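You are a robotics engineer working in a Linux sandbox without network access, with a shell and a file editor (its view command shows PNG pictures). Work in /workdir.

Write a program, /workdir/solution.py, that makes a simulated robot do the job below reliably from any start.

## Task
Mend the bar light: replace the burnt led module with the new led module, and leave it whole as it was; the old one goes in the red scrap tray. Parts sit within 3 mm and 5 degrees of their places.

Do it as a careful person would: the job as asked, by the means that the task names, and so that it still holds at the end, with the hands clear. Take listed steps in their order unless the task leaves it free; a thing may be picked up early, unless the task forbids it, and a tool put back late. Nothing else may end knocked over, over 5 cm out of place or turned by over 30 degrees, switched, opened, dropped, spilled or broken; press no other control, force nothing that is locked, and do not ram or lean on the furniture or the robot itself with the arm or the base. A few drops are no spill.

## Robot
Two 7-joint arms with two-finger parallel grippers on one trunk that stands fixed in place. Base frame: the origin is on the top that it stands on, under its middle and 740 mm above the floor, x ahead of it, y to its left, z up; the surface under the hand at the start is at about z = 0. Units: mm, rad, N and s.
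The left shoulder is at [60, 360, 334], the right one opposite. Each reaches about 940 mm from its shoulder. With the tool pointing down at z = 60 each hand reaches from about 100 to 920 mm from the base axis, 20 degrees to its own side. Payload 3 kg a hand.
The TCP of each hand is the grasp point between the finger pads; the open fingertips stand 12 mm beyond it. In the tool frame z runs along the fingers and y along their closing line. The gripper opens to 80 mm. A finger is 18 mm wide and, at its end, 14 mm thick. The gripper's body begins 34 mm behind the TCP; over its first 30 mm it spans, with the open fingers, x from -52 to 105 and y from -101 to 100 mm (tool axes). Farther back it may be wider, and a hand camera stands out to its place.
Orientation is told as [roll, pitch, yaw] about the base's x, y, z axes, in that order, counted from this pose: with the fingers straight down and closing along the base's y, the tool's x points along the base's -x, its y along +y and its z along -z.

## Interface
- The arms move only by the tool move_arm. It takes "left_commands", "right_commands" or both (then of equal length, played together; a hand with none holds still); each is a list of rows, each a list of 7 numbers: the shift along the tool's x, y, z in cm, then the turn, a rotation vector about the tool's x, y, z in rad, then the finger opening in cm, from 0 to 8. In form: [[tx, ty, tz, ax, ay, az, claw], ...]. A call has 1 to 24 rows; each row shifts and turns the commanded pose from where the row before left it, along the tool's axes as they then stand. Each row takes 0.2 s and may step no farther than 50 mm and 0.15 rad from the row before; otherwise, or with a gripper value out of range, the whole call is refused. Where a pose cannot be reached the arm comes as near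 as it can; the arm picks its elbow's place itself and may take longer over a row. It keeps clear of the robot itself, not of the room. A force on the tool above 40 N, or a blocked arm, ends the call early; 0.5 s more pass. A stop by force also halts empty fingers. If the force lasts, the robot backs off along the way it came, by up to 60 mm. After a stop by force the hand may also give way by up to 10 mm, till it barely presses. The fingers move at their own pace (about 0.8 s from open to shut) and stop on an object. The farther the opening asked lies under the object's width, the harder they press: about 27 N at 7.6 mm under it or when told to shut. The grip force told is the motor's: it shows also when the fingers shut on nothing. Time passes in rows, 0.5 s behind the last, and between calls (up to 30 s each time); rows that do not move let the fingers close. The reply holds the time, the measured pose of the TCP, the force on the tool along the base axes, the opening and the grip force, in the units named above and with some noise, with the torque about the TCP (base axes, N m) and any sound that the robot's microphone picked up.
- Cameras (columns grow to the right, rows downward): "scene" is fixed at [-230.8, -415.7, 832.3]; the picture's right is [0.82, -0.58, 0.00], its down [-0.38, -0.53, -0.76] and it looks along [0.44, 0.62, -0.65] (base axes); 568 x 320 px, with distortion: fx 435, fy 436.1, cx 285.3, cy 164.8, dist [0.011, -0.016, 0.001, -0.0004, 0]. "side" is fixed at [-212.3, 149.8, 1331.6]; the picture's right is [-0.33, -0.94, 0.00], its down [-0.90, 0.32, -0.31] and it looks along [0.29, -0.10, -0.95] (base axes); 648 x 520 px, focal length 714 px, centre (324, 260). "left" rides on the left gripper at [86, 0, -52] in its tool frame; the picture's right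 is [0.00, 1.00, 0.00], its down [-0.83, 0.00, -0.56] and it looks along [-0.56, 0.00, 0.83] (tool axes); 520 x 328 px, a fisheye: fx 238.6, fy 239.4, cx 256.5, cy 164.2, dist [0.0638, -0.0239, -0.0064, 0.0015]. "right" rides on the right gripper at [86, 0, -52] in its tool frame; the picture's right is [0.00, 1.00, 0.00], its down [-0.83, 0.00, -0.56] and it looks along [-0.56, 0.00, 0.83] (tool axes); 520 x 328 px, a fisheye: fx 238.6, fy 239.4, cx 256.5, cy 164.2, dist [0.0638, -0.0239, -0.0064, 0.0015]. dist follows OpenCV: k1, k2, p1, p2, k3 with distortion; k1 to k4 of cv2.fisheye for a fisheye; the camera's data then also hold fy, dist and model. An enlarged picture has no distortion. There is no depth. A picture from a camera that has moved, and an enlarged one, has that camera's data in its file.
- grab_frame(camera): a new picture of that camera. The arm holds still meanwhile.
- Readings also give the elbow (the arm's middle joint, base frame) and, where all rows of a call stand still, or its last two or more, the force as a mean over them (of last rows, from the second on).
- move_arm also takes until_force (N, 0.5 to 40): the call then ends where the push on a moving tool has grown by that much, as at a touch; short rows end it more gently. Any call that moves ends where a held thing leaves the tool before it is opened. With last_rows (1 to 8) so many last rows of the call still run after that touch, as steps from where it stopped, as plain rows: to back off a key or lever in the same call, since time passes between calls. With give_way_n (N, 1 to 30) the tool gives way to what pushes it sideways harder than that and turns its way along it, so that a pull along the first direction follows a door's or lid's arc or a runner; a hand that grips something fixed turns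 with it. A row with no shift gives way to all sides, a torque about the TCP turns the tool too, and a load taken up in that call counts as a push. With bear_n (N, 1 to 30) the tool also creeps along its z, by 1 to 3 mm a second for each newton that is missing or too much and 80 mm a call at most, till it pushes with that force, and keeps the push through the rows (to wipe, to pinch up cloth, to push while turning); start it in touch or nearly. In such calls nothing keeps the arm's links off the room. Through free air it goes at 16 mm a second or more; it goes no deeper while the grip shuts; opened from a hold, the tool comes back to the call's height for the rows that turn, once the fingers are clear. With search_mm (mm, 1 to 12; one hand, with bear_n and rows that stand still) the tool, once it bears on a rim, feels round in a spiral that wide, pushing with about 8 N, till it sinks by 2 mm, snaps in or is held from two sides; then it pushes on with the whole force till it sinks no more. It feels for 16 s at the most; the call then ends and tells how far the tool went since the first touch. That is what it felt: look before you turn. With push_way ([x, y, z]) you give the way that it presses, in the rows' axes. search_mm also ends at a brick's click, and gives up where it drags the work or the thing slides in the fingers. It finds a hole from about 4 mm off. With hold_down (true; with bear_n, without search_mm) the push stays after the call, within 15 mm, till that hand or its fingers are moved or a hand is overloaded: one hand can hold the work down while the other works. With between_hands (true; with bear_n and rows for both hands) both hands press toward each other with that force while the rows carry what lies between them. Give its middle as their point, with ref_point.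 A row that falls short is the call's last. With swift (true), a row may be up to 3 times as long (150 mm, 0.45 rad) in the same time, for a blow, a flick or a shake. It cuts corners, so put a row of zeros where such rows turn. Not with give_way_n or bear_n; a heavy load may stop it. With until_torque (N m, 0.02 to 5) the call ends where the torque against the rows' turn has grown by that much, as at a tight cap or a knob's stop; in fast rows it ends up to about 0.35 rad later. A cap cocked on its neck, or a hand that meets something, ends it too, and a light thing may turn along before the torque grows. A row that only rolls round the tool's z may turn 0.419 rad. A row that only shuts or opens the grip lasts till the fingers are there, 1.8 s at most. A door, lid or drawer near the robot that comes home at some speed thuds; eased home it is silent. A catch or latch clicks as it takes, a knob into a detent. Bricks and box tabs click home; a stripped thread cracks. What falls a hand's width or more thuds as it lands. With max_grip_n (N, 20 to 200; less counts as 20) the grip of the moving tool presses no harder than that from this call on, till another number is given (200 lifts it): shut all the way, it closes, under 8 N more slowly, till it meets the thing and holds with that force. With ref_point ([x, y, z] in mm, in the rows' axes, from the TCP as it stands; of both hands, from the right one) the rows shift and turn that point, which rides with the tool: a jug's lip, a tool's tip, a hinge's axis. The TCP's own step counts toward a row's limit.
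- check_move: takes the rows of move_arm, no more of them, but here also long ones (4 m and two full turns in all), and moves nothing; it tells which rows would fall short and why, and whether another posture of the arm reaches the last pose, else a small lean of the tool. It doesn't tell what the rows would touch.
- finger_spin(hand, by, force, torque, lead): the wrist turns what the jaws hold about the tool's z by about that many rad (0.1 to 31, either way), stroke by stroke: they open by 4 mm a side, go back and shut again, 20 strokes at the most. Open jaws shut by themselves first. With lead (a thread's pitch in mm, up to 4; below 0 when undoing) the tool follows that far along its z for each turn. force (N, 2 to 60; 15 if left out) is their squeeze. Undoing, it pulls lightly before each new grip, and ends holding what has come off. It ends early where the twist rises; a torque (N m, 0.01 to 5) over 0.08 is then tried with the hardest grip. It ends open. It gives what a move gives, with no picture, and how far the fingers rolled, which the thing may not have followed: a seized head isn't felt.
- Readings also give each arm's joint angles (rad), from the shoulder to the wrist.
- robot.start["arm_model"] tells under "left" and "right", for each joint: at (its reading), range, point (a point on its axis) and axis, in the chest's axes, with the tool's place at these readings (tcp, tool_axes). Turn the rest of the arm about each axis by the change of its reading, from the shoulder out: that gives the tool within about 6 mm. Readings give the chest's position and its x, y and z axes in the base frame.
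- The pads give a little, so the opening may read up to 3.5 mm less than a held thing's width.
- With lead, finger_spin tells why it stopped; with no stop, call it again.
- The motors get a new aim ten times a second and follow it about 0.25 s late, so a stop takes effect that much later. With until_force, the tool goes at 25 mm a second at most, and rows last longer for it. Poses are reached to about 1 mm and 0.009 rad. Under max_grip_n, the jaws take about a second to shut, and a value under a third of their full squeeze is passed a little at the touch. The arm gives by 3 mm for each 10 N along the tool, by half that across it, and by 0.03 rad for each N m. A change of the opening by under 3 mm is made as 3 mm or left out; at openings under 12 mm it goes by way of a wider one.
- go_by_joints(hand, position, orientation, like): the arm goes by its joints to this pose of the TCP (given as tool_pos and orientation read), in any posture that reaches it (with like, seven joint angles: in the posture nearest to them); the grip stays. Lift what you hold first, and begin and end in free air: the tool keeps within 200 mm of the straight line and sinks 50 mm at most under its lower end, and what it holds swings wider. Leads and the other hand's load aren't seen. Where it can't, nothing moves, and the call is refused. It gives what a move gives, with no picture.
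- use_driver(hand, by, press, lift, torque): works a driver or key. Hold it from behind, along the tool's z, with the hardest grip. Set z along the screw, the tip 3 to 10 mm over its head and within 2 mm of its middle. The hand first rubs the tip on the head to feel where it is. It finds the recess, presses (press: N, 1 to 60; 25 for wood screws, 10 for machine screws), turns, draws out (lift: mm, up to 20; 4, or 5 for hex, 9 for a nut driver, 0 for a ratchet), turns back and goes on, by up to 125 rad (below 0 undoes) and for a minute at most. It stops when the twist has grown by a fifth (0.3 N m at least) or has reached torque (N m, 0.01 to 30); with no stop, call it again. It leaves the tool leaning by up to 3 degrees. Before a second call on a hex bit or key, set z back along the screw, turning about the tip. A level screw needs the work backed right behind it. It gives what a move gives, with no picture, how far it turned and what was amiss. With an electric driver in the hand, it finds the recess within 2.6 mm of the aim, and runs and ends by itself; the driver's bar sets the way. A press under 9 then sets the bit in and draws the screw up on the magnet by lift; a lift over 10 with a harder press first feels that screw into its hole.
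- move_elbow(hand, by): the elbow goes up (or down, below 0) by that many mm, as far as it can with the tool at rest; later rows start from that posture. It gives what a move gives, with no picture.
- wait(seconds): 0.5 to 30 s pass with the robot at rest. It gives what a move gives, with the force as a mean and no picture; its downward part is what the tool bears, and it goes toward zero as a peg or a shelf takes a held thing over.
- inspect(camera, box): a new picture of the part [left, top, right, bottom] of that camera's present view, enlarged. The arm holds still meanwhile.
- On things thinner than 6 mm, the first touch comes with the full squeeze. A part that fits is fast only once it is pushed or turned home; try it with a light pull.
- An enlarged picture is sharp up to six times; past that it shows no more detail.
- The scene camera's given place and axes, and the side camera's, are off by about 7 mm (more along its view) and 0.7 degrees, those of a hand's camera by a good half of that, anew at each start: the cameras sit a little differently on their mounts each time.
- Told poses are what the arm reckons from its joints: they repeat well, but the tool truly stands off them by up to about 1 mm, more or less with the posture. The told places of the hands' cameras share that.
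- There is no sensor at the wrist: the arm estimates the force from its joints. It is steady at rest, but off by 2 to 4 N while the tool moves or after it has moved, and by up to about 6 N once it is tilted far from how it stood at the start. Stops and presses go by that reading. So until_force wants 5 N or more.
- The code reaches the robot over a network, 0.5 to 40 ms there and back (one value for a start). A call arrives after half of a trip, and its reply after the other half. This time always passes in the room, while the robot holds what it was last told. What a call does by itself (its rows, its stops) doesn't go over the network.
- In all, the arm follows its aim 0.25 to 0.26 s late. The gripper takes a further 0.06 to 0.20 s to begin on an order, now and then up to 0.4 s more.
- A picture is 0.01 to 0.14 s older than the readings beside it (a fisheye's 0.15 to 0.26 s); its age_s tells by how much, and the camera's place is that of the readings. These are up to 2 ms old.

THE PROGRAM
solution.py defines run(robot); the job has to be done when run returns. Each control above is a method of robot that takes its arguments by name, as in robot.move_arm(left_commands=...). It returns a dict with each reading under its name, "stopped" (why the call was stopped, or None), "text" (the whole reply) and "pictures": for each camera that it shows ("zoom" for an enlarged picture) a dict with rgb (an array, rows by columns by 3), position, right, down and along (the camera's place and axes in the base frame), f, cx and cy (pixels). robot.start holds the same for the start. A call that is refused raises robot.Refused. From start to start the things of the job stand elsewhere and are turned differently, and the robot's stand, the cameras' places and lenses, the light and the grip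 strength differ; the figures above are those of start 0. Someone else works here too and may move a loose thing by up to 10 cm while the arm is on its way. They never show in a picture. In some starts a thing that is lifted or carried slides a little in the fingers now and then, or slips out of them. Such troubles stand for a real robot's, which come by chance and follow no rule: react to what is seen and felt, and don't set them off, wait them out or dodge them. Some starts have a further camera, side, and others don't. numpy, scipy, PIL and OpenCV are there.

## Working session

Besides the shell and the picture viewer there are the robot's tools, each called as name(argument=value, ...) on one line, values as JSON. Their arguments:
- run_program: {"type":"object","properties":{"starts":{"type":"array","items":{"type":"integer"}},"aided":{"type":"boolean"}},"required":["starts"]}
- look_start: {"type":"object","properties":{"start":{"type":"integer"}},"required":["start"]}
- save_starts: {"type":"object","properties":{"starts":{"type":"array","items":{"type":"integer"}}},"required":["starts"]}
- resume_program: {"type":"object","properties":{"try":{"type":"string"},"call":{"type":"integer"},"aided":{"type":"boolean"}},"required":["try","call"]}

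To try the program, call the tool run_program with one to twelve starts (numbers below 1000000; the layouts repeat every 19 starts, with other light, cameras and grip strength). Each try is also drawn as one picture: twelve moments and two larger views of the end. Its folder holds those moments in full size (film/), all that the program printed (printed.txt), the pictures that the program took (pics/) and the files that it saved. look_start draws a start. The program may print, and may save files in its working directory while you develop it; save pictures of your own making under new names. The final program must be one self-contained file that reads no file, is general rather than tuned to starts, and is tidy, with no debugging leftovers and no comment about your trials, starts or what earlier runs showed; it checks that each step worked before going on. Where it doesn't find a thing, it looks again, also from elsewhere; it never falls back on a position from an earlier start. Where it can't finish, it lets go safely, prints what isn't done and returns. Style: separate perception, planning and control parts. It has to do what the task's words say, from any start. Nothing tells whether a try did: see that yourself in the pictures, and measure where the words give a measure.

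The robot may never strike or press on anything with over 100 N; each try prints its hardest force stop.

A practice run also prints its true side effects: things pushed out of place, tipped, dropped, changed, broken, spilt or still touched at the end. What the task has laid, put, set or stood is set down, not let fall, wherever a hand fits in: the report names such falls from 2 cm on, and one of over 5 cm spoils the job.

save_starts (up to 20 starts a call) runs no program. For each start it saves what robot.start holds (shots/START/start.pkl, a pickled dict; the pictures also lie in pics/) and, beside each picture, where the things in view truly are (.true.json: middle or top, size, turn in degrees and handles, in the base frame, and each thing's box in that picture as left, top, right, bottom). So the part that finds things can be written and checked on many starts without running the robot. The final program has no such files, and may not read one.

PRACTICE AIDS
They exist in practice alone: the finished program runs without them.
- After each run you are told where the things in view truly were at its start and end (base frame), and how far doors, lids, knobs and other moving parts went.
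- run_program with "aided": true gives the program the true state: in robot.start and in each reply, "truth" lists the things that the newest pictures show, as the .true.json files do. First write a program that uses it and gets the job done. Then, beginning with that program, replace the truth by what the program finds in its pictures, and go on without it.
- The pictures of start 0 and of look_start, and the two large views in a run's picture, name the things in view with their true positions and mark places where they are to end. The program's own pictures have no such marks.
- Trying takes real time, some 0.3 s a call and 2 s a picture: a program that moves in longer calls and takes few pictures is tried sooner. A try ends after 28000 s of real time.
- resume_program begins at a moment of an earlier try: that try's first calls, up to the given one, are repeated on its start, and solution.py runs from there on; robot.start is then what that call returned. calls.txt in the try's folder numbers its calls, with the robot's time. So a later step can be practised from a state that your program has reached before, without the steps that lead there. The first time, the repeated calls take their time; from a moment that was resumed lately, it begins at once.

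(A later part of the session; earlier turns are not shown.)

```bash
cd /workdir && cat src/c_plan.py && cat src/d_control.py
```

```text
# ======================================================================
# Planning
# ======================================================================
# A slab is (x, y, yaw, half length, half width, z): z is the top of an
# obstacle, and the underside of something that the arm moves.

FINGER_ROOM = 8.0       # the play on each side of a part as the fingers come and go
TRAVEL_GAP = 8.0
WORK_GAP = 4.0
HOVER = 30.0
SHOULDER_ROOM = 275.0   # the elbow can't fold far enough to work nearer to its own base
LONGEST_REACH = 830.0
POLE = (-25.0, 0.0, 0.0, 75.0, 48.0, 1000.0)


def slab(pose, x, y, half_length, half_width, z):
    centre = apply(pose, [x, y, 0.0])
    return centre[0], centre[1], yaw_of(pose), half_length, half_width, pose[2, 3] + z


def outline(thing):
    return slab(thing.pose, 0, 0, thing.shape.length / 2, thing.shape.width / 2, thing.shape.height)


def side_gaps(a, b):
    """How far apart two slabs are in plan view (below 0: they overlap); broadcasts."""
    dx, dy = b[..., 0] - a[..., 0], b[..., 1] - a[..., 1]
    cos, sin = abs(np.cos(a[..., 2] - b[..., 2])), abs(np.sin(a[..., 2] - b[..., 2]))
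    gap = -np.inf
    for own, other in ((a, b), (b, a)):
        c, s = np.cos(own[..., 2]), np.sin(own[..., 2])
        along = abs(dx * c + dy * s) - own[..., 3] - other[..., 3] * cos - other[..., 4] * sin
        across = abs(dy * c - dx * s) - own[..., 4] - other[..., 3] * sin - other[..., 4] * cos
        gap = np.maximum(gap, np.maximum(along, across))
    return gap


def hand_slabs(opening):
    """The hand in its upright frame, where the camera lies towards -x."""
    slabs = [(0, 0, 0, 34, 101, 34), (-26.5, 0, 0, 78.5, 45, 34), (-20, 0, 0, 110, 75, 110)]
    for side in (1, -1):
        slabs.append((0, side * (opening / 2 + 7), 0, 9, 7, -12))
        slabs.append((0, side * (opening / 2 + 13), 0, 11, 13, 8))
    return np.array(slabs, float)


def part_slab(shape, in_hand):
    pose = FINGERS_DOWN @ in_hand
    sag = abs(pose[2, 0]) * shape.length / 2 + abs(pose[2, 1]) * shape.width / 2
    return np.array([slab(pose, 0, 0, shape.length / 2, shape.width / 2, -sag)])


def placed(slabs, stances):
    """The hand's slabs at each stance, in the base frame: stances x slabs x 6."""
    q = np.atleast_2d(stances)[:, None, :]
    cos, sin = np.cos(q[..., 3]), np.sin(q[..., 3])
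    x = slabs[:, 0] * np.cos(q[..., 4]) + slabs[:, 5] * np.sin(q[..., 4])
    sag = slabs[:, 0] * np.sin(q[..., 4]) + slabs[:, 3] * abs(np.sin(q[..., 4]))
    return np.stack(np.broadcast_arrays(
        q[..., 0] + cos * x - sin * slabs[:, 1], q[..., 1] + sin * x + cos * slabs[:, 1],
        q[..., 3] + slabs[:, 2], slabs[:, 3], slabs[:, 4], q[..., 2] + slabs[:, 5] - sag), axis=-1)


@dataclass
class Grasp:
    """Where the tool holds a part: turn 0 or pi is across it, else by its ends."""
    shape: Shape
    shift: float
    turn: float

    @property
    def across(self):
        return abs(math.sin(self.turn)) < 0.5

    @property
    def span(self):
        return self.shape.width if self.across else self.shape.length

    @property
    def opening(self):
        return min(80.0, self.span + 2 * FINGER_ROOM)

    @property
    def in_hand(self):
        return inverse(frame_at(z=self.shape.grip_height, yaw=self.turn) @ frame_at(self.shift) @ FINGERS_DOWN)


def grasps_for(shape, across_only):
    """Long parts are taken a little beyond their middle, so that the camera sees their near end."""
    shifts = {CLIP: (0,), MODULE: (0, 12, -12)}.get(shape, (10, 25, -15))
    grasps = [Grasp(shape, shift, turn) for shift in shifts for turn in (0.0, math.pi)]
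    if not across_only and shape.length < 60:
        grasps += [Grasp(shape, 0, turn) for turn in (math.pi / 2, -math.pi / 2)]
    return grasps


class Planner:
    """Chooses grasps, places to set things down, and paths."""

    def __init__(self, bench, mat, arms):
        self.bench, self.mat, self.arms = bench, mat, arms

    # ---- obstacles

    def obstacles(self, without=()):
        bench, slabs = self.bench, []
        if bench.housing.pose is not None and bench.housing not in without:
            pose = bench.housing.pose
            slabs.append(slab(pose, 0, 0, HOUSING.length / 2, HOUSING.width / 2, BED_TOP + MODULE.height))
            slabs += [slab(pose, end * PEG_X, 0, 12, HOUSING.width / 2, HOUSING.height) for end in (1, -1)]
        if bench.tray.pose is not None:
            half_length, half_width = TRAY.length / 2, TRAY.width / 2
            for side in (1, -1):
                slabs.append(slab(bench.tray.pose, side * (half_length - 3), 0, 3, half_width, TRAY.height))
                slabs.append(slab(bench.tray.pose, 0, side * (half_width - 3), half_length, 3, TRAY.height))
        carried = [arm.held for arm in self.arms]
        for thing in (*bench.parts, bench.rest):
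            hidden = thing.seated and bench.housing in without
            if thing.pose is not None and not hidden and thing not in without and thing not in carried:
                slabs.append(outline(thing))
        return np.array(slabs, float).reshape(-1, 6)

    def robot_slabs(self):
        return np.array([POLE] + [(arm.shoulder[0] - 35, arm.shoulder[1], 0, 120, 100, 1000) for arm in self.arms])

    def leaflet_gaps(self, movers):
        """The leaflet leans back, so at each height its face lies elsewhere."""
        height = np.clip(movers[..., 5], 0, LEAFLET.height)
        if self.bench.leaflet.pose is None:
            return movers[..., 5] - LEAFLET.height
        pose = self.bench.leaflet.pose
        front = height * LEAFLET_LEAN
        middle = (front + LEAFLET.width) / 2
        section = np.stack(np.broadcast_arrays(
            pose[0, 3] + pose[0, 1] * middle, pose[1, 3] + pose[1, 1] * middle, yaw_of(pose),
            LEAFLET.length / 2 + 10, (LEAFLET.width - front) / 2), axis=-1)
        return np.maximum(side_gaps(movers, section), movers[..., 5] - LEAFLET.height - 10) - 2

    def clearance(self, slabs, stances, without=(), robot=False):
        """The least gap between these slabs and the room, for each stance."""
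        movers = placed(slabs, stances)
        fixed = self.obstacles(without)
        if robot:
            fixed = np.vstack([fixed, self.robot_slabs()])
        gaps = self.leaflet_gaps(movers)
        if len(fixed):
            a = movers[:, :, None, :]
            gaps = np.minimum(gaps, np.maximum(side_gaps(a, fixed), a[..., 5] - fixed[:, 5]).min(axis=2))
        return gaps.min(axis=1)

    # ---- reach

    @staticmethod
    def for_arm(arm, stances):
        """The same stances with the yaw wound so that it lies within the wrist's range."""
        stances = np.array(stances, float)
        heading = np.arctan2(stances[..., 1] - arm.shoulder[1], stances[..., 0] - arm.shoulder[0])
        middle = heading - arm.side * math.pi / 4
        stances[..., 3] = middle + wrap(stances[..., 3] - middle)
        return stances

    def reach_margin(self, arm, stances):
        """A rough measure in mm of how easily the arm takes each stance (below 0: it can't)."""
        q = np.atleast_2d(stances)
        offset = q[:, :2] - arm.shoulder
        radius = np.hypot(*offset.T)
        twist = abs(q[:, 3] - np.arctan2(offset[:, 1], offset[:, 0]) + arm.side * math.pi / 4)
        nearest = np.interp(q[:, 2], [30, 60, 110, 200, 330], [232, 245, SHOULDER_ROOM, SHOULDER_ROOM, 230])
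        body = placed(hand_slabs(0)[:2], q)[:, :, None, :]
        other = next(a for a in self.arms if a is not arm)
        posts = np.array([(-40, 0, 0, 68, 22, 0), (*other.shoulder, 0, 60, 60, 0)])
        return np.minimum.reduce([radius - nearest, LONGEST_REACH - radius, (2.7 - twist) * 100,
                                  side_gaps(body, posts).min(axis=(1, 2))])

    # ---- paths

    def routes(self, arm, start, goal, opening, load=None, without=()):
        """Paths up, across and down again that are clear of the room, the lowest first."""
        hand = hand_slabs(opening)
        middle = (start + goal) / 2
        outward = middle[:2] - arm.shoulder
        hubs = [None, np.array([220.0, middle[1]]),
                arm.shoulder + outward * max(1.0, (SHOULDER_ROOM + 50) / np.linalg.norm(outward)),
                np.array([200.0, -arm.side * 20.0])]
        lowest = max(start[2], goal[2])
        for height in lowest + np.array([0, 10, 20, 35, 55, 90, 140, 200, 280]):
            if height > max(lowest, 400):
                return
            first, last = raised(start, height - start[2]), raised(goal, height - goal[2])
            for hub in hubs:
                for share in ((0.5,) if hub is None else (0.5, 0.0, 1.0)):
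                    across = [first, last]
                    if hub is not None:
                        across.insert(1, np.array([*hub, *(first + share * (last - first))[2:]]))
                    swept = np.vstack([np.linspace(a, b, 2 + int(np.linalg.norm((b - a) * [1, 1, 1, 110, 110]) / 8))
                                       for a, b in zip(across, across[1:])])
                    ends = self.reach_margin(arm, [first, last]).min()
                    if self.reach_margin(arm, swept).min() < min(0.0, max(ends - 2, -15)):
                        continue
                    if self.clearance(hand, swept, without).min() < TRAVEL_GAP:
                        continue
                    if load is not None and self.clearance(load, swept, without, robot=True).min() < TRAVEL_GAP:
                        continue
                    yield across + [goal]

    def route(self, arm, goal, then=()):
        """A path to the goal that the robot itself also finds clear, or None."""
        load = None if arm.held is None else part_slab(arm.held.shape, arm.in_hand)
        opening = max(arm.opening, arm.claw)
        for tried, path in enumerate(self.routes(arm, arm.stance, goal, opening, load)):
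            if arm.can_follow(path + list(then)):
                return path
            if tried >= 10:
                break
        return None

    # ---- grasps and places

    def stance_for(self, arm, pose, in_hand):
        return self.for_arm(arm, stance_of(pose @ inverse(in_hand)))

    def work_margin(self, arm, stances, opening, without):
        """How comfortably the open hand fits at each stance and above it (below 0: not at all)."""
        stances = np.atleast_2d(stances)
        room = self.clearance(hand_slabs(opening), stances, without) - WORK_GAP
        return np.minimum.reduce([room, self.reach_margin(arm, stances),
                                  self.reach_margin(arm, raised(stances, HOVER + 15))])

    def pick_margin(self, arm, part, grasp):
        bench = self.bench
        without = [part, bench.housing] if part.seated else [part, bench.rest]
        return self.work_margin(arm, self.stance_for(arm, part.pose, grasp.in_hand), grasp.opening, without)[0]

    def seat_places(self, arm, part, in_hand, opening):
        """(cost, pose) of the ways to put the part into its seat."""
        turns = (0.0,) if part.shape is CLIP else (0.0, math.pi)
        places = []
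        for turn in turns:
            pose = self.bench.housing.pose @ part.seat @ frame_at(yaw=turn)
            stance = self.stance_for(arm, pose, in_hand)
            margin = self.work_margin(arm, stance, opening, [part, self.bench.housing])[0]
            if margin > 0:
                places.append((self.stance_cost(arm, stance, margin), pose))
        return sorted(places, key=lambda place: place[0])

    @staticmethod
    def stance_cost(arm, stances, margin):
        heading = np.arctan2(stances[..., 1] - arm.shoulder[1], stances[..., 0] - arm.shoulder[0])
        return 8 * np.maximum(0, 25 - margin) + 40 * np.maximum(0, abs(stances[..., 3] - heading) - 1.2)

    @staticmethod
    def stances_over(arm, spots, z, in_hand):
        """The stances that put the held part on spots (x, y, yaw) at height z."""
        q = stance_of(frame_at(z=z) @ inverse(in_hand))
        cos, sin = np.cos(spots[:, 2]), np.sin(spots[:, 2])
        return Planner.for_arm(arm, np.stack(np.broadcast_arrays(
            spots[:, 0] + cos * q[0] - sin * q[1], spots[:, 1] + sin * q[0] + cos * q[1],
            q[2], spots[:, 2] + q[3], q[4]), axis=-1))

    @staticmethod
    def best_places(spots, z, cost, count=4):
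        places = []
        for i in np.argsort(cost):
            if len(places) == count or not np.isfinite(cost[i]):
                break
            if all(np.hypot(*(spots[i, :2] - pose[:2, 3])) + 60 * abs(wrap(spots[i, 2] - yaw_of(pose))) > 35
                   for _, pose in places):
                places.append((cost[i], frame_at(spots[i, 0], spots[i, 1], z, spots[i, 2])))
        return places

    def tray_places(self, arm, part, in_hand, opening):
        tray = self.bench.tray.pose
        grid = np.array([(x, y, 0) for x in range(-40, 41, 8) for y in range(-24, 25, 8)], float)
        spots = np.array([(*point[:2], yaw_of(tray) + turn) for point in apply(tray, grid)
                          for turn in np.arange(-6, 6) * math.pi / 6])
        z = tray[2, 3] + TRAY_FLOOR
        stances = self.stances_over(arm, spots, z, in_hand)
        margin = np.minimum(self.work_margin(arm, stances, opening, [part]),
                            self.clearance(part_slab(part.shape, in_hand), stances, [part]) - WORK_GAP) - 3
        cost = self.stance_cost(arm, stances, margin) + np.hypot(*(spots[:, :2] - tray[:2, 3]).T)
        return self.best_places(spots, z, np.where(margin > 0, cost, np.inf))

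    def free_places(self, arm, part, in_hand, opening, origin, taker=None):
        """Bare mat near the origin, out of the way of all other work.

        With a taker, that arm must be able to take the part from there across its width.
        """
        shape, bench = part.shape, self.bench
        spots = np.stack(np.meshgrid(np.arange(30, 400, 12.0), np.arange(-420, 421, 12.0),
                                     np.arange(-12, 12) * math.pi / 12), axis=-1).reshape(-1, 3)
        spots = spots[self.mat.room_at(spots[:, :2]) > shape.width / 2 + 10]
        stances = self.stances_over(arm, spots, bench.level, in_hand)
        keep = self.reach_margin(arm, raised(stances, HOVER + 15)) > 8
        spots, stances = spots[keep], stances[keep]
        load, hand = part_slab(shape, in_hand), hand_slabs(opening)
        low = np.vstack([load, hand[[3, 5]]])
        keep = self.mat.room_under(placed(low, stances)).min(axis=1) > 8
        spots, stances = spots[keep], stances[keep]
        if not len(spots):
            return []
        margin = np.minimum.reduce([
            self.work_margin(arm, stances, opening, [] if part.seated else [part]) - 4,
            self.clearance(load, stances, [part], robot=True) - 14,
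            side_gaps(placed(load, stances), self.finger_zones(part)).min(axis=1),
            self.mat.room_from_strangers(placed(hand[:2], stances)).min(axis=1)])
        if taker is not None:
            grasps = [Grasp(shape, 0, turn) for turn in (0.0, math.pi)]
            margin = np.minimum(margin, np.maximum.reduce([
                self.work_margin(taker, self.stances_over(taker, spots, bench.level, g.in_hand), g.opening, [part]) - 8
                for g in grasps]))
        cost = (self.stance_cost(arm, stances, margin) + 0.6 * np.hypot(*(stances[:, :2] - origin[:2]).T)
                + 30 * abs(stances[:, 3] - origin[3]))
        return self.best_places(spots, bench.level, np.where(margin > 0, cost, np.inf))

    def finger_zones(self, part):
        """Ground that the fingers need beside the other things."""
        bench = self.bench
        zones = [slab(bench.housing.pose, 0, 0, HOUSING.length / 2 + 10, HOUSING.width / 2 + 28, 0), outline(bench.tray)]
        for other in bench.parts:
            if other is not part and not other.seated and other.pose is not None:
                ends = 30 if other is bench.spare else 8
                zones.append(slab(other.pose, 0, 0, other.shape.length / 2 + ends, other.shape.width / 2 + 32, 0))
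        return np.array(zones)


# ======================================================================
# Control
# ======================================================================

MAX_ROWS = 24
FREE_STEP = 40.0        # mm a row with empty fingers
CARRY_STEP = 25.0
TURN_STEP = 0.14
GENTLE_GRIP = 20
FULL_GRIP = 200


class Arm:
    """One arm: keeps track of the commanded pose and turns stances into rows."""

    def __init__(self, robot, name):
        self.robot, self.name = robot, name
        self.side = 1 if name == "left" else -1
        self.shoulder = np.array(robot.start["arm_model"][name]["point"][0][:2], float)
        self.sounds = ""
        self.held = None        # the Thing in the fingers
        self.in_hand = None     # its pose in the tool's frame
        self._read(robot.start)
        self.claw = min(80.0, self.opening)
        self.aim = self.tool.copy()
        self.stance = stance_of(self.tool)

    def _read(self, reply):
        roll, pitch, yaw = reply[self.name + "_orientation"]
        self.tool = frame_at(*reply[self.name + "_tool_pos"], yaw, pitch, roll) @ FINGERS_DOWN
        self.opening = reply[self.name + "_opening"]
        self.force = np.array(reply[self.name + "_ft_force"], float)
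        self.sounds += " ".join(line for line in reply["text"].splitlines() if line.startswith("heard"))

    def _rows(self, stances):
        rows, last = [], self.aim
        for stance in stances:
            pose = tool_frame(stance)
            step = inverse(last) @ pose
            turn = Rotation.from_matrix(step[:3, :3]).as_rotvec()
            rows.append([*(step[:3, 3] / 10).tolist(), *turn.tolist(), self.claw / 10])
            last = pose
        return rows

    def _pieces(self, path, step, turn_step):
        stances, last = [], self.stance
        for goal in path:
            change = goal - last
            count = max(1, math.ceil(np.linalg.norm(change[:3]) / step),
                        math.ceil(np.linalg.norm(change[3:]) / turn_step))
            stances += [last + change * (i + 1) / count for i in range(count)]
            last = goal
        return stances

    def _take_measured_pose(self):
        stance = stance_of(self.tool)
        stance[3] = self.stance[3] + wrap(stance[3] - self.stance[3])
        self.aim, self.stance = self.tool.copy(), stance

    def _send(self, stances, **options):
        """Plays the stances; tells whether the arm got through them."""
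        reply = self.robot.move_arm(**{self.name + "_commands": self._rows(stances)}, **options)
        self._read(reply)
        first, last = self.stance, stances[-1]
        if reply["stopped"] is None and "out of reach" not in reply["text"]:
            self.aim, self.stance = tool_frame(last), last
            return True
        if np.allclose(first[[0, 1, 3, 4]], last[[0, 1, 3, 4]]) and "out of reach" not in reply["text"]:
            self.stance = raised(last, self.tool[2, 3] - last[2])
            self.aim = tool_frame(self.stance)
        else:
            turned = np.array([first[3]] + [s[3] for s in stances])
            nearest = np.argmin(abs(wrap(turned - stance_of(self.tool)[3])))
            self.stance = np.array([*first[:3], turned[nearest], 0.0])
            self._take_measured_pose()
        return False

    def _check_hold(self):
        if self.held is not None and self.opening < min(self.held.shape.width, self.held.shape.length) - 8:
            raise Slipped(f"the {self.held.label} slipped out of the fingers")

    def _trim_aim(self):
        """In free air the measured pose slowly corrects what is believed to be commanded."""
        error = inverse(self.aim) @ self.tool
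        trim = np.eye(4)
        trim[:3, :3] = Rotation.from_rotvec(0.2 * Rotation.from_matrix(error[:3, :3]).as_rotvec()).as_matrix()
        trim[:3, 3] = 0.2 * error[:3, 3]
        self.aim = self.aim @ trim

    def can_follow(self, path):
        stances = self._pieces(path, 1000.0, 2.5)
        try:
            reply = self.robot.check_move(**{self.name + "_commands": self._rows(stances)})
        except self.robot.Refused:
            return False
        return "would fall short" not in reply["text"]

    def follow(self, path, step=None, settle=0, free=True):
        """Goes along the stances of a path."""
        step = step or (CARRY_STEP if self.held else FREE_STEP)
        stances = self._pieces(path, step, TURN_STEP)
        stances += [stances[-1]] * settle
        for start in range(0, len(stances), MAX_ROWS):
            arrived = self._send(stances[start:start + MAX_ROWS])
            self._check_hold()
            if not arrived:
                raise Trouble(f"the {self.name} arm was stopped on its way")
        if free:
            self._trim_aim()

    def lower(self, height, force, step=2.0):
        """Sinks to that height or until it bears on something; tells whether it touched."""
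        stances = self._pieces([raised(self.stance, height - self.stance[2])], step, TURN_STEP)
        for start in range(0, len(stances), MAX_ROWS):
            arrived = self._send(stances[start:start + MAX_ROWS], until_force=force)
            self._check_hold()
            if not arrived:
                return True
        return False

    def set_claw(self, opening, **options):
        self.claw = opening
        self._send([self.stance] * 2, **options)

    def close(self):
        """Meets the part gently, then holds it with the full grip."""
        self.set_claw(0.0, max_grip_n=GENTLE_GRIP)
        self.set_claw(0.0, max_grip_n=FULL_GRIP)

    def release(self, opening):
        self.held = self.in_hand = None
        self.set_claw(opening)

    def heard(self):
        sounds, self.sounds = self.sounds, ""
        return sounds
```

```bash
cd /workdir && cat explib.py && cat tools_list.py && python3 tools_list.py && ls runs shots/0 shots/0/pics
```

```text
import numpy as np, math
from scipy.spatial.transform import Rotation as Rot
R0=np.diag([-1.,1,-1])
def rpy2R(o): return Rot.from_euler('xyz',o).as_matrix()@R0
def down(yaw): return rpy2R([0,0,yaw])
class X:
    def __init__(s,robot):
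        s.r=robot; s.last=robot.start; s.grip={h:robot.start[h+'_opening']/10 for h in ('left','right')}
        s.grip={h:min(8,v) for h,v in s.grip.items()}
        s.truth=robot.start.get('truth')
    def pose(s,h): return np.array(s.last[h+'_tool_pos'],float), rpy2R(s.last[h+'_orientation'])
    def upd(s,r,tag=''):
        if 'left_tool_pos' in r: s.last=r
        if r.get('truth'): s.truth=r['truth']
        return r
    def show(s,h,tag=''):
        r=s.last
        extra=[l for l in r['text'].split('\n') if not l.startswith(('left_','right_','chest','t:','left joints','right joints'))]
        print(tag,'t',r['t'],h,r[h+'_tool_pos'],r[h+'_orientation'],'F',r[h+'_ft_force'],'T',r[h+'_torque'],'o',r[h+'_opening'],r[h+'_grasp_force'],'stop',r['stopped'],extra, list(r.get('pictures',{})))
    def rows(s,h,p,R,step=40,rot=0.14,grip=None,frm=None):
        p0,Ra=frm or s.pose(h); p=np.array(p,float)
        rv=Rot.from_matrix(Ra.T@R).as_rotvec()
        n=max(1,math.ceil(np.linalg.norm(p-p0)/step),math.ceil(np.linalg.norm(rv)/rot))
        g=s.grip[h] if grip is None else grip/10
        out=[];Rc=Ra
        for i in range(n):
            d=Rc.T@((p-p0)/n)/10
            out.append([*map(float,d),*map(float,rv/n),float(g)])
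            Rc=Rc@Rot.from_rotvec(rv/n).as_matrix()
        return out
    def go(s,h,p,R=None,step=40,grip=None,still=0,tag='go',**kw):
        if R is None: R=s.pose(h)[1]
        rows=s.rows(h,p,R,step,grip=grip)
        s.grip[h]=rows[0][6]
        rows+=[[0,0,0,0,0,0,s.grip[h]]]*still
        for i in range(0,len(rows),24):
            s.upd(s.r.move_arm(**{h+'_commands':rows[i:i+24]},**kw))
            if s.last['stopped']: break
        s.show(h,tag); return s.last
    def setgrip(s,h,mm,**kw):
        s.grip[h]=mm/10
        s.upd(s.r.move_arm(**{h+'_commands':[[0,0,0,0,0,0,mm/10]]},**kw)); s.show(h,'grip')
    def frame(s,c):
        r=s.r.grab_frame(camera=c)
        if r.get('truth'): s.truth=r['truth']
        return r
    def things(s):
        t=s.truth
        return t['things'] if isinstance(t,dict) else t
    def pt(s):
        for t in s.things():
            if any(k in t['name'] for k in('led','clip','frame','diff','housing')): print('    ',t['name'],t.get('centre'),t['size'],t['yaw'],t.get('tilt'),t.get('foot_top_z'),{k:v for k,v in t.items() if k not in('name','centre','size','yaw','tilt','foot_top_z','box')})

    def get(s,name):
        return [t for t in s.things() if t['name']==name]
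    def bar(s):
        H=s.get('bar light housing')[0]; cl=s.get('end clip')
        c=np.array(H['centre'],float); yaw=math.radians(H['yaw'])
        if len(cl)==2 and all(abs(k['centre'][2]-52)<2 for k in cl):
            a,b=[np.array(k['centre'],float) for k in cl]; d=a-b
            y=math.atan2(d[1],d[0]); yaw=y if math.cos(y-yaw)>0 else y+math.pi
            c=(a+b+c)/3
        c[2]=0
        return c,yaw
    def rel(s,h,rows,tag='rel',**kw):
        rr=[[r[0]/10,r[1]/10,r[2]/10,*(list(r[3:])+[0,0,0])[:3],s.grip[h]] for r in rows]
        s.upd(s.r.move_arm(**{h+'_commands':rr},**kw)); s.show(h,tag); return s.last
    def hs(s):
        print('       ',[(t['name'][:8],t['centre'],t['yaw'],t['tilt']) for t in s.last.get('truth',[]) if t['name'] in('bar light housing','end clip')])
    def fine(s,h,p,R,n=3,tol=0.3):
        for k in range(n):
            q,Q=s.pose(h)
            if np.linalg.norm(q-p)<tol and np.linalg.norm(Rot.from_matrix(Q.T@R).as_rotvec())<0.004: break
            rows=s.rows(h,p,R); s.upd(s.r.move_arm(**{h+'_commands':rows}))
        s.show(h,f'fine{k}')
    def tr(s,*names):
        print('       ',[(t['name'][:8],t['centre'],t['yaw'],t['tilt']) for t in s.last.get('truth',[]) if t['name'] in names])
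def wrap(a): return (a+math.pi)%(2*math.pi)-math.pi
Z=np.array([0,0,1.])
def choose(x):
    c,yaw=x.bar()
    h='right' if c[1]>0 else 'left'
    sh=np.array([60,360 if h=='left' else -360,0]); head=math.atan2(*(c-sh)[1::-1])
    if math.cos(yaw-head)<0: yaw+=math.pi
    yaw=wrap(yaw)
    o='left' if h=='right' else 'right'; sg=1 if o=='left' else -1
    x.go(o,[400,sg*560,400],down(0))
    p,R=x.pose(h); x.go(h,[p[0],p[1],370]); x.go(h,[c[0]+60,c[1],350],down(yaw/2)); x.go(h,c+200*Z,down(yaw))
    return h,c,yaw
import json,pickle,glob,sys
import numpy as np
for s in sorted(map(int,[p.split('/')[1] for p in glob.glob('shots/*')])):
    st=pickle.load(open(f'shots/{s}/start.pkl','rb'))
    th={}
    for f in glob.glob(f'shots/{s}/pics/*.true.json'):
        for t in json.load(open(f))['things']:
            th[(t['name'],tuple(t.get('centre',t.get('top'))))]=t
    print('==',s,list(st['pictures']),'L',st['left_tool_pos'],st['left_orientation'],'R',st['right_tool_pos'],st['right_orientation'],'chest',st['chest position'], st['pictures']['scene']['position'], st['pictures']['scene']['rgb'].shape, st['pictures']['left']['rgb'].shape)
    for k in sorted(th):
        t=th[k]
        print('   ',t['name'],k[1],t['size'],t['yaw'],t.get('tilt'))
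== 0 ['scene', 'right', 'left', 'side'] L [460.8, 338.8, 294.1] [0.0, 0.0, 0.002] R [396.4, -108.5, 249.9] [0.0, 0.0, 0.0] chest [-0.2, -0.0, 333.9] [-230.8 -415.7  832.3] (320, 568, 3) (328, 520, 3)
    bar light housing (241.0, 62.0, 26.0) [238.0, 44.0, 52.0] -73.0 0
    black antistatic tote (500.0, 440.0, 28.0) [200.0, 140.0, 55.0] -91.0 0
    end clip (211.0, 160.0, 52.0) [32.0, 44.0, 15.0] -73.0 0
    end clip (272.0, -37.0, 52.0) [32.0, 44.0, 15.0] -73.0 0
    glare frame (241.0, 62.0, 25.0) [186.0, 44.0, 18.0] -73.0 0
    leaflet (447.0, 95.0, 133.0) [420.0, 193.0, 265.0] -93.0 0
    led module (218.0, 242.0, 17.0) [56.0, 26.0, 10.0] -71.0 0
    module rest (218.0, 242.0, 6.0) [20.0, 52.0, 12.0] 19.0 0
    opal diffuser (241.0, 62.0, 36.0) [186.0, 38.0, 16.0] -73.0 0
    price list book (500.0, -410.0, 8.0) [210.0, 148.0, 16.0] -94.0 0
    red scrap tray (230.0, -290.0, 15.0) [140.0, 100.0, 30.0] -90.0 0
    scrap (230.0, -290.0, 4.0) [134.0, 94.0] -90.0 None
== 1 ['scene', 'right', 'left', 'side'] L [594.9, -7.8, 281.6] [0.0, 0.0, 0.002] R [354.8, -541.6, 287.9] [0.0, 0.0, 0.002] chest [-0.0, 0.2, 334.1] [ 300.7 -970.1  656.5] (320, 568, 3) (328, 520, 3)
    bar light housing (159.0, -108.0, 26.0) [238.0, 44.0, 52.0] -45.0 0
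    black antistatic tote (500.0, 340.0, 28.0) [200.0, 140.0, 55.0] -91.0 0
    cream tape roll (300.0, -800.0, 24.0) [108.0, 108.0, 48.0] -90.0 0
    end clip (85.0, -36.0, 52.0) [32.0, 44.0, 15.0] -45.0 0
    end clip (232.0, -181.0, 52.0) [32.0, 44.0, 15.0] -45.0 0
    glare frame (159.0, -108.0, 25.0) [186.0, 44.0, 18.0] -45.0 0
    leaflet (447.0, -38.0, 133.0) [420.0, 193.0, 265.0] -103.0 0
    led module (143.0, 205.0, 17.0) [56.0, 26.0, 10.0] -75.0 0
    opal diffuser (159.0, -108.0, 36.0) [186.0, 38.0, 16.0] -45.0 0
    price list book (500.0, -510.0, 8.0) [210.0, 148.0, 16.0] -94.0 0
    red scrap tray (230.0, -390.0, 15.0) [140.0, 100.0, 30.0] -90.0 0
    scrap (230.0, -390.0, 4.0) [134.0, 94.0] -90.0 None
== 2 ['scene', 'right', 'left', 'side'] L [486.3, 333.7, 295.1] [0.0, 0.0, 0.0] R [553.4, -87.1, 340.3] [0.0, 0.0, 0.0] chest [0.0, 0.2, 333.8] [-100.9  -10.   880.4] (320, 568, 3) (328, 520, 3)
    bar light housing (125.0, 30.0, 26.0) [238.0, 44.0, 52.0] -82.0 0
    black antistatic tote (500.0, 390.0, 28.0) [200.0, 140.0, 55.0] -91.0 0
    end clip (110.0, 132.0, 52.0) [32.0, 44.0, 15.0] -82.0 0
    end clip (140.0, -72.0, 52.0) [32.0, 44.0, 15.0] -82.0 0
    glare frame (125.0, 30.0, 25.0) [186.0, 44.0, 18.0] -82.0 0
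    leaflet (470.0, -99.0, 133.0) [420.0, 193.0, 265.0] -92.0 0
    led module (242.0, 227.0, 17.0) [56.0, 26.0, 10.0] -105.0 0
    module rest (242.0, 227.0, 6.0) [20.0, 52.0, 12.0] -15.0 0
    opal diffuser (125.0, 30.0, 36.0) [186.0, 38.0, 16.0] -82.0 0
    scrap (148.0, -196.0, 4.0) [134.0, 94.0] -177.0 None
== 3 ['scene', 'right', 'left', 'side'] L [553.1, 86.7, 324.3] [0.0, -0.002, 0.0] R [424.1, -365.5, 348.3] [0.0, -0.002, 0.0] chest [0.0, -0.1, 334.2] [334.  661.8 694.4] (320, 568, 3) (328, 520, 3)
    bar light housing (118.0, -89.0, 26.0) [238.0, 44.0, 52.0] -95.0 0
    end clip (110.0, -192.0, 52.0) [32.0, 44.0, 15.0] -95.0 0
    end clip (127.0, 13.0, 52.0) [32.0, 44.0, 15.0] -95.0 0
    glare frame (118.0, -89.0, 25.0) [186.0, 44.0, 18.0] -95.0 0
    leaflet (472.0, -46.0, 133.0) [420.0, 193.0, 265.0] -80.0 0
    led module (243.0, 271.0, 17.0) [56.0, 26.0, 10.0] -64.0 0
    opal diffuser (118.0, -89.0, 36.0) [186.0, 38.0, 16.0] -95.0 0
    price list book (500.0, -410.0, 8.0) [210.0, 148.0, 16.0] -94.0 0
    red scrap tray (230.0, -290.0, 15.0) [140.0, 100.0, 30.0] -90.0 0
    scrap (230.0, -290.0, 4.0) [134.0, 94.0] -90.0 None
== 4 ['scene', 'right', 'left', 'side'] L [482.0, 468.1, 285.7] [0.0, 0.0, 0.0] R [484.7, -20.8, 293.0] [0.0, 0.0, 0.0] chest [-0.1, -0.0, 333.7] [-255.9 -430.4  781.8] (320, 568, 3) (328, 520, 3)
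    bar light housing (190.0, 89.0, 26.0) [238.0, 44.0, 52.0] -123.0 0
    black antistatic tote (500.0, 440.0, 28.0) [200.0, 140.0, 55.0] -91.0 0
    end clip (135.0, 2.0, 52.0) [32.0, 44.0, 15.0] -123.0 0
    end clip (246.0, 176.0, 52.0) [32.0, 44.0, 15.0] -123.0 0
    glare frame (190.0, 89.0, 25.0) [186.0, 44.0, 18.0] -123.0 0
    leaflet (446.0, 107.0, 133.0) [420.0, 193.0, 265.0] -95.0 0
    led module (262.0, 250.0, 17.0) [56.0, 26.0, 10.0] -97.0 0
    module rest (262.0, 250.0, 6.0) [20.0, 52.0, 12.0] -7.0 0
    opal diffuser (190.0, 89.0, 36.0) [186.0, 38.0, 16.0] -123.0 0
    price list book (500.0, 810.0, 8.0) [210.0, 148.0, 16.0] -96.0 0
    scrap (125.0, -173.0, 4.0) [134.0, 94.0] -158.0 None
== 5 ['scene', 'right', 'left', 'side'] L [544.1, 131.8, 268.4] [0.0, -0.001, 0.0] R [492.4, -301.8, 248.8] [0.0, 0.0, 0.0] chest [-0.1, -0.1, 334.0] [-105.4  368.8  821.8] (320, 568, 3) (328, 520, 3)
    bar light housing (209.0, -60.0, 26.0) [238.0, 44.0, 52.0] -83.0 0
    black antistatic tote (500.0, 440.0, 28.0) [200.0, 140.0, 55.0] -91.0 0
    end clip (197.0, 42.0, 52.0) [32.0, 44.0, 15.0] -83.0 0
    end clip (222.0, -163.0, 52.0) [32.0, 44.0, 15.0] -83.0 0
    glare frame (209.0, -60.0, 25.0) [186.0, 44.0, 18.0] -83.0 0
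    leaflet (427.0, 25.0, 133.0) [420.0, 193.0, 265.0] -94.0 0
    led module (240.0, 233.0, 17.0) [56.0, 26.0, 10.0] -51.0 0
    opal diffuser (209.0, -60.0, 36.0) [186.0, 38.0, 16.0] -83.0 0
    price list book (500.0, -410.0, 8.0) [210.0, 148.0, 16.0] -94.0 0
    red scrap tray (230.0, -290.0, 15.0) [140.0, 100.0, 30.0] -90.0 0
    scrap (230.0, -290.0, 4.0) [134.0, 94.0] -90.0 None
== 6 ['scene', 'right', 'left', 'side'] L [382.0, 552.5, 305.8] [0.0, 0.0, 0.0] R [485.4, 12.9, 265.8] [0.0, 0.0, 0.0] chest [0.1, -0.1, 334.0] [-103.9   18.1  879.6] (320, 568, 3) (328, 520, 3)
    bar light housing (159.0, 179.0, 26.0) [238.0, 44.0, 52.0] -136.0 0
    black antistatic tote (500.0, 540.0, 28.0) [200.0, 140.0, 55.0] -91.0 0
    end clip (85.0, 107.0, 52.0) [32.0, 44.0, 15.0] -136.0 0
    end clip (232.0, 251.0, 52.0) [32.0, 44.0, 15.0] -136.0 0
    glare frame (159.0, 179.0, 25.0) [186.0, 44.0, 18.0] -136.0 0
    leaflet (456.0, 48.0, 133.0) [420.0, 193.0, 265.0] -88.0 0
    led module (281.0, 372.0, 17.0) [56.0, 26.0, 10.0] -65.0 0
    module rest (281.0, 372.0, 6.0) [20.0, 52.0, 12.0] 25.0 0
    opal diffuser (159.0, 179.0, 36.0) [186.0, 38.0, 16.0] -136.0 0
    price list book (500.0, -310.0, 8.0) [210.0, 148.0, 16.0] -94.0 0
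    red scrap tray (225.0, -39.0, 15.0) [140.0, 100.0, 30.0] 137.0 0
    scrap (225.0, -39.0, 4.0) [134.0, 94.0] 137.0 None
== 7 ['scene', 'right', 'left', 'side'] L [536.8, -44.5, 311.3] [0.0, 0.0, 0.002] R [442.9, -467.5, 352.4] [0.0, 0.0, 0.001] chest [0.1, -0.1, 334.2] [-107.2  -20.9  878.1] (320, 568, 3) (328, 520, 3)
    bar light housing (199.0, -102.0, 26.0) [238.0, 44.0, 52.0] -107.0 0
    end clip (170.0, -200.0, 52.0) [32.0, 44.0, 15.0] -107.0 0
    end clip (229.0, -3.0, 52.0) [32.0, 44.0, 15.0] -107.0 0
    glare frame (199.0, -102.0, 25.0) [186.0, 44.0, 18.0] -107.0 0
    leaflet (466.0, 0.0, 133.0) [420.0, 193.0, 265.0] -98.0 0
    led module (124.0, 148.0, 17.0) [56.0, 26.0, 10.0] -118.0 0
    opal diffuser (199.0, -102.0, 36.0) [186.0, 38.0, 16.0] -107.0 0
    price list book (500.0, -510.0, 8.0) [210.0, 148.0, 16.0] -94.0 0
    red scrap tray (230.0, -390.0, 15.0) [140.0, 100.0, 30.0] -90.0 0
    scrap (230.0, -390.0, 4.0) [134.0, 94.0] -90.0 None
== 8 ['scene', 'right', 'left', 'side'] L [568.0, 291.6, 299.4] [0.0, 0.0, 0.0] R [575.8, -235.0, 349.4] [0.0, 0.002, -0.002] chest [-0.1, 0.0, 333.9] [465.  685.8 732.5] (320, 568, 3) (328, 520, 3)
    bar light housing (142.0, 20.0, 26.0) [238.0, 44.0, 52.0] -59.0 0
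    black antistatic tote (500.0, 440.0, 28.0) [200.0, 140.0, 55.0] -91.0 0
    end clip (88.0, 108.0, 52.0) [32.0, 44.0, 15.0] -59.0 0
    end clip (195.0, -68.0, 52.0) [32.0, 44.0, 15.0] -59.0 0
    glare frame (142.0, 20.0, 25.0) [186.0, 44.0, 18.0] -59.0 0
    leaflet (447.0, -16.0, 133.0) [420.0, 193.0, 265.0] -95.0 0
    led module (270.0, 117.0, 17.0) [56.0, 26.0, 10.0] -73.0 0
    opal diffuser (142.0, 20.0, 36.0) [186.0, 38.0, 16.0] -59.0 0
    price list book (500.0, -410.0, 8.0) [210.0, 148.0, 16.0] -94.0 0
    scrap (230.0, -290.0, 4.0) [134.0, 94.0] -90.0 None
== 9 ['scene', 'right', 'left', 'side'] L [423.9, 467.4, 352.5] [0.0, 0.0, 0.0] R [551.9, 96.3, 302.0] [0.002, 0.0, 0.0] chest [0.2, -0.0, 334.0] [-236.1 -400.3  763.5] (320, 568, 3) (328, 520, 3)
    bar light housing (125.0, 126.0, 26.0) [238.0, 44.0, 52.0] -95.0 0
    black antistatic tote (500.0, 540.0, 28.0) [200.0, 140.0, 55.0] -91.0 0
    end clip (115.0, 23.0, 52.0) [32.0, 44.0, 15.0] -95.0 0
    end clip (135.0, 228.0, 52.0) [32.0, 44.0, 15.0] -95.0 0
    glare frame (125.0, 126.0, 25.0) [186.0, 44.0, 18.0] -95.0 0
    leaflet (473.0, 84.0, 133.0) [420.0, 193.0, 265.0] -101.0 0
    led module (241.0, 245.0, 17.0) [56.0, 26.0, 10.0] -120.0 0
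    opal diffuser (125.0, 126.0, 36.0) [186.0, 38.0, 16.0] -95.0 0
    scrap (230.0, -190.0, 4.0) [134.0, 94.0] -90.0 None
== 10 ['scene', 'right', 'left', 'side'] L [544.0, 331.1, 299.0] [0.002, 0.002, -0.003] R [584.8, -141.5, 294.8] [0.0, 0.0, 0.0] chest [0.1, -0.1, 333.9] [ 358.3 -639.5  808.5] (320, 568, 3) (328, 520, 3)
    bar light housing (154.0, 13.0, 26.0) [238.0, 44.0, 52.0] -106.0 0
    black antistatic tote (500.0, 490.0, 28.0) [200.0, 140.0, 55.0] -91.0 0
    end clip (126.0, -86.0, 52.0) [32.0, 44.0, 15.0] -106.0 0
    end clip (182.0, 112.0, 52.0) [32.0, 44.0, 15.0] -106.0 0
    glare frame (154.0, 13.0, 25.0) [186.0, 44.0, 18.0] -106.0 0
    leaflet (486.0, 5.0, 133.0) [420.0, 193.0, 265.0] -92.0 0
    led module (97.0, 228.0, 17.0) [56.0, 26.0, 10.0] -53.0 0
    opal diffuser (154.0, 13.0, 36.0) [186.0, 38.0, 16.0] -106.0 0
    price list book (500.0, -360.0, 8.0) [210.0, 148.0, 16.0] -94.0 0
    scrap (230.0, -240.0, 4.0) [134.0, 94.0] -90.0 None
== 11 ['scene', 'right', 'left', 'side'] L [558.6, 44.5, 295.4] [0.0, -0.001, -0.003] R [503.7, -444.6, 269.8] [0.0, 0.0, 0.0] chest [0.1, 0.0, 333.8] [-106.   -20.2  878.6] (320, 568, 3) (328, 520, 3)
    bar light housing (194.0, -51.0, 26.0) [238.0, 44.0, 52.0] -159.0 0
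    black antistatic tote (500.0, 390.0, 28.0) [200.0, 140.0, 55.0] -91.0 0
    cream tape roll (300.0, -750.0, 24.0) [108.0, 108.0, 48.0] -90.0 0
    end clip (98.0, -88.0, 52.0) [32.0, 44.0, 15.0] -159.0 0
    end clip (290.0, -14.0, 52.0) [32.0, 44.0, 15.0] -159.0 0
    glare frame (194.0, -51.0, 25.0) [186.0, 44.0, 18.0] -159.0 0
    leaflet (458.0, 23.0, 133.0) [420.0, 193.0, 265.0] -94.0 0
    led module (269.0, 101.0, 17.0) [56.0, 26.0, 10.0] -98.0 0
    module rest (269.0, 101.0, 6.0) [20.0, 52.0, 12.0] -8.0 0
    opal diffuser (194.0, -51.0, 36.0) [186.0, 38.0, 16.0] -159.0 0
    price list book (500.0, -460.0, 8.0) [210.0, 148.0, 16.0] -94.0 0
    red scrap tray (230.0, -340.0, 15.0) [140.0, 100.0, 30.0] -90.0 0
    scrap (230.0, -340.0, 4.0) [134.0, 94.0] -90.0 None
== 12 ['scene', 'right', 'left', 'side'] L [358.7, 464.6, 345.2] [0.0, -0.003, 0.0] R [566.9, 99.4, 312.8] [0.0, -0.001, 0.0] chest [-0.1, -0.1, 333.9] [ 393.8 -517.2  736.1] (320, 568, 3) (328, 520, 3)
    bar light housing (293.0, 253.0, 26.0) [238.0, 44.0, 52.0] -88.0 0
    black antistatic tote (500.0, 440.0, 28.0) [200.0, 140.0, 55.0] -91.0 0
    end clip (289.0, 356.0, 52.0) [32.0, 44.0, 15.0] -88.0 0
    end clip (297.0, 150.0, 52.0) [32.0, 44.0, 15.0] -88.0 0
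    glare frame (293.0, 253.0, 25.0) [186.0, 44.0, 18.0] -88.0 0
    leaflet (479.0, -6.0, 133.0) [420.0, 193.0, 265.0] -93.0 0
    led module (126.0, 129.0, 17.0) [56.0, 26.0, 10.0] -72.0 0
    opal diffuser (293.0, 253.0, 36.0) [186.0, 38.0, 16.0] -88.0 0
    scrap (189.0, -175.0, 4.0) [134.0, 94.0] 88.0 None
== 13 ['scene', 'right', 'left', 'side'] L [462.1, 147.3, 347.7] [0.002, 0.0, -0.002] R [435.0, -214.7, 342.6] [-0.002, 0.0, 0.002] chest [0.0, -0.1, 333.9] [-538.6 -739.4  780.6] (320, 568, 3) (328, 520, 3)
    bar light housing (152.0, -48.0, 26.0) [238.0, 44.0, 52.0] -109.0 0
    black antistatic tote (500.0, 440.0, 28.0) [200.0, 140.0, 55.0] -91.0 0
    end clip (119.0, -145.0, 52.0) [32.0, 44.0, 15.0] -109.0 0
    end clip (186.0, 49.0, 52.0) [32.0, 44.0, 15.0] -109.0 0
    glare frame (152.0, -48.0, 25.0) [186.0, 44.0, 18.0] -109.0 0
    leaflet (379.0, 101.0, 133.0) [420.0, 193.0, 265.0] -90.0 0
    led module (214.0, 252.0, 17.0) [56.0, 26.0, 10.0] -82.0 0
    module rest (214.0, 252.0, 6.0) [20.0, 52.0, 12.0] 8.0 0
    opal diffuser (152.0, -48.0, 36.0) [186.0, 38.0, 16.0] -109.0 0
    price list book (500.0, -410.0, 8.0) [210.0, 148.0, 16.0] -94.0 0
    red scrap tray (230.0, -290.0, 15.0) [140.0, 100.0, 30.0] -90.0 0
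    scrap (230.0, -290.0, 4.0) [134.0, 94.0] -90.0 None
== 14 ['scene', 'right', 'left', 'side'] L [389.4, 374.6, 243.2] [0.0, 0.001, 0.002] R [485.4, 13.4, 287.5] [0.002, 0.0, 0.0] chest [0.0, -0.0, 334.1] [-393.4  392.6  712.4] (320, 568, 3) (328, 520, 3)
    bar light housing (133.0, 63.0, 26.0) [238.0, 44.0, 52.0] -80.0 0
    black antistatic tote (500.0, 390.0, 28.0) [200.0, 140.0, 55.0] -91.0 0
    end clip (115.0, 164.0, 52.0) [32.0, 44.0, 15.0] -80.0 0
    end clip (150.0, -39.0, 52.0) [32.0, 44.0, 15.0] -80.0 0
    glare frame (133.0, 63.0, 25.0) [186.0, 44.0, 18.0] -80.0 0
    leaflet (439.0, 41.0, 133.0) [420.0, 193.0, 265.0] -76.0 0
    led module (243.0, 159.0, 17.0) [56.0, 26.0, 10.0] -80.0 0
    module rest (243.0, 159.0, 6.0) [20.0, 52.0, 12.0] 10.0 0
    opal diffuser (133.0, 63.0, 36.0) [186.0, 38.0, 16.0] -80.0 0
    scrap (163.0, -197.0, 4.0) [134.0, 94.0] -53.0 None
== 15 ['scene', 'right', 'left', 'side'] L [390.5, 542.6, 320.3] [0.0, 0.0, 0.0] R [556.4, 60.8, 349.4] [0.0, 0.0, 0.0] chest [-0.2, 0.0, 333.8] [-172.7 -331.9  818.7] (320, 568, 3) (328, 520, 3)
    bar light housing (145.0, 143.0, 26.0) [238.0, 44.0, 52.0] -101.0 0
    black antistatic tote (500.0, 440.0, 28.0) [200.0, 140.0, 55.0] -91.0 0
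    end clip (125.0, 42.0, 52.0) [32.0, 44.0, 15.0] -101.0 0
    end clip (165.0, 244.0, 52.0) [32.0, 44.0, 15.0] -101.0 0
    glare frame (145.0, 143.0, 25.0) [186.0, 44.0, 18.0] -101.0 0
    leaflet (417.0, 100.0, 133.0) [420.0, 193.0, 265.0] -88.0 0
    led module (267.0, 173.0, 17.0) [56.0, 26.0, 10.0] -80.0 0
    opal diffuser (145.0, 143.0, 36.0) [186.0, 38.0, 16.0] -101.0 0
    price list book (500.0, 810.0, 8.0) [210.0, 148.0, 16.0] -96.0 0
    scrap (185.0, -164.0, 4.0) [134.0, 94.0] 123.0 None
== 16 ['scene', 'right', 'left', 'side'] L [380.7, 553.7, 324.3] [0.002, -0.002, -0.002] R [485.1, 20.0, 273.3] [0.0, 0.0, 0.001] chest [0.1, 0.0, 334.0] [-182.7 -418.8  822.4] (320, 568, 3) (328, 520, 3)
    bar light housing (137.0, 116.0, 26.0) [238.0, 44.0, 52.0] -64.0 0
    black antistatic tote (500.0, 540.0, 28.0) [200.0, 140.0, 55.0] -91.0 0
    end clip (92.0, 209.0, 52.0) [32.0, 44.0, 15.0] -64.0 0
    end clip (183.0, 23.0, 52.0) [32.0, 44.0, 15.0] -64.0 0
    glare frame (137.0, 116.0, 25.0) [186.0, 44.0, 18.0] -64.0 0
    leaflet (399.0, 153.0, 133.0) [420.0, 193.0, 265.0] -96.0 0
    led module (210.0, 294.0, 17.0) [56.0, 26.0, 10.0] -65.0 0
    module rest (210.0, 294.0, 6.0) [20.0, 52.0, 12.0] 25.0 0
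    opal diffuser (137.0, 116.0, 36.0) [186.0, 38.0, 16.0] -64.0 0
    price list book (500.0, -310.0, 8.0) [210.0, 148.0, 16.0] -94.0 0
    red scrap tray (230.0, -190.0, 15.0) [140.0, 100.0, 30.0] -90.0 0
    scrap (230.0, -190.0, 4.0) [134.0, 94.0] -90.0 None
== 17 ['scene', 'right', 'left', 'side'] L [532.0, 172.9, 342.3] [0.0, 0.0, 0.0] R [517.1, -350.1, 346.4] [0.0, -0.002, 0.002] chest [-0.0, 0.0, 333.8] [ 396.7 -714.1  757.2] (320, 568, 3) (328, 520, 3)
    bar light housing (142.0, -57.0, 26.0) [238.0, 44.0, 52.0] -114.0 0
    black antistatic tote (500.0, 440.0, 28.0) [200.0, 140.0, 55.0] -91.0 0
    end clip (101.0, -151.0, 52.0) [32.0, 44.0, 15.0] -114.0 0
    end clip (184.0, 37.0, 52.0) [32.0, 44.0, 15.0] -114.0 0
    glare frame (142.0, -57.0, 25.0) [186.0, 44.0, 18.0] -114.0 0
    leaflet (483.0, 75.0, 133.0) [420.0, 193.0, 265.0] -81.0 0
    led module (280.0, 273.0, 17.0) [56.0, 26.0, 10.0] -92.0 0
    module rest (280.0, 273.0, 6.0) [20.0, 52.0, 12.0] -2.0 0
    opal diffuser (142.0, -57.0, 36.0) [186.0, 38.0, 16.0] -114.0 0
    price list book (500.0, -410.0, 8.0) [210.0, 148.0, 16.0] -94.0 0
    red scrap tray (230.0, -290.0, 15.0) [140.0, 100.0, 30.0] -90.0 0
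    scrap (230.0, -290.0, 4.0) [134.0, 94.0] -90.0 None
== 18 ['scene', 'right', 'left', 'side'] L [483.6, 466.2, 288.2] [-0.002, -0.004, 0.002] R [551.5, -26.0, 280.5] [0.0, 0.0, -0.002] chest [-0.1, 0.1, 334.0] [-340.1 -281.   758.5] (320, 568, 3) (328, 520, 3)
    bar light housing (180.0, 36.0, 26.0) [238.0, 44.0, 52.0] -72.0 0
    black antistatic tote (500.0, 440.0, 28.0) [200.0, 140.0, 55.0] -91.0 0
    end clip (148.0, 134.0, 52.0) [32.0, 44.0, 15.0] -72.0 0
    end clip (212.0, -62.0, 52.0) [32.0, 44.0, 15.0] -72.0 0
    glare frame (180.0, 36.0, 25.0) [186.0, 44.0, 18.0] -72.0 0
    leaflet (437.0, -19.0, 133.0) [420.0, 193.0, 265.0] -100.0 0
    led module (138.0, 233.0, 17.0) [56.0, 26.0, 10.0] -85.0 0
    opal diffuser (180.0, 36.0, 36.0) [186.0, 38.0, 16.0] -72.0 0
    price list book (500.0, 810.0, 8.0) [210.0, 148.0, 16.0] -96.0 0
    scrap (177.0, -172.0, 4.0) [134.0, 94.0] -24.0 None
runs:
002_start2
003_start0
004_start0
005_start0
006_start5
007_start7
008_start5
009_start5
010_start7

shots/0:
pics
start.pkl

shots/0/pics:
000_left.json
000_left.png
000_left.true.json
000_right.json
000_right.png
000_right.true.json
000_scene.json
000_scene.png
000_scene.true.json
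000_side.json
000_side.png
000_side.true.json
```

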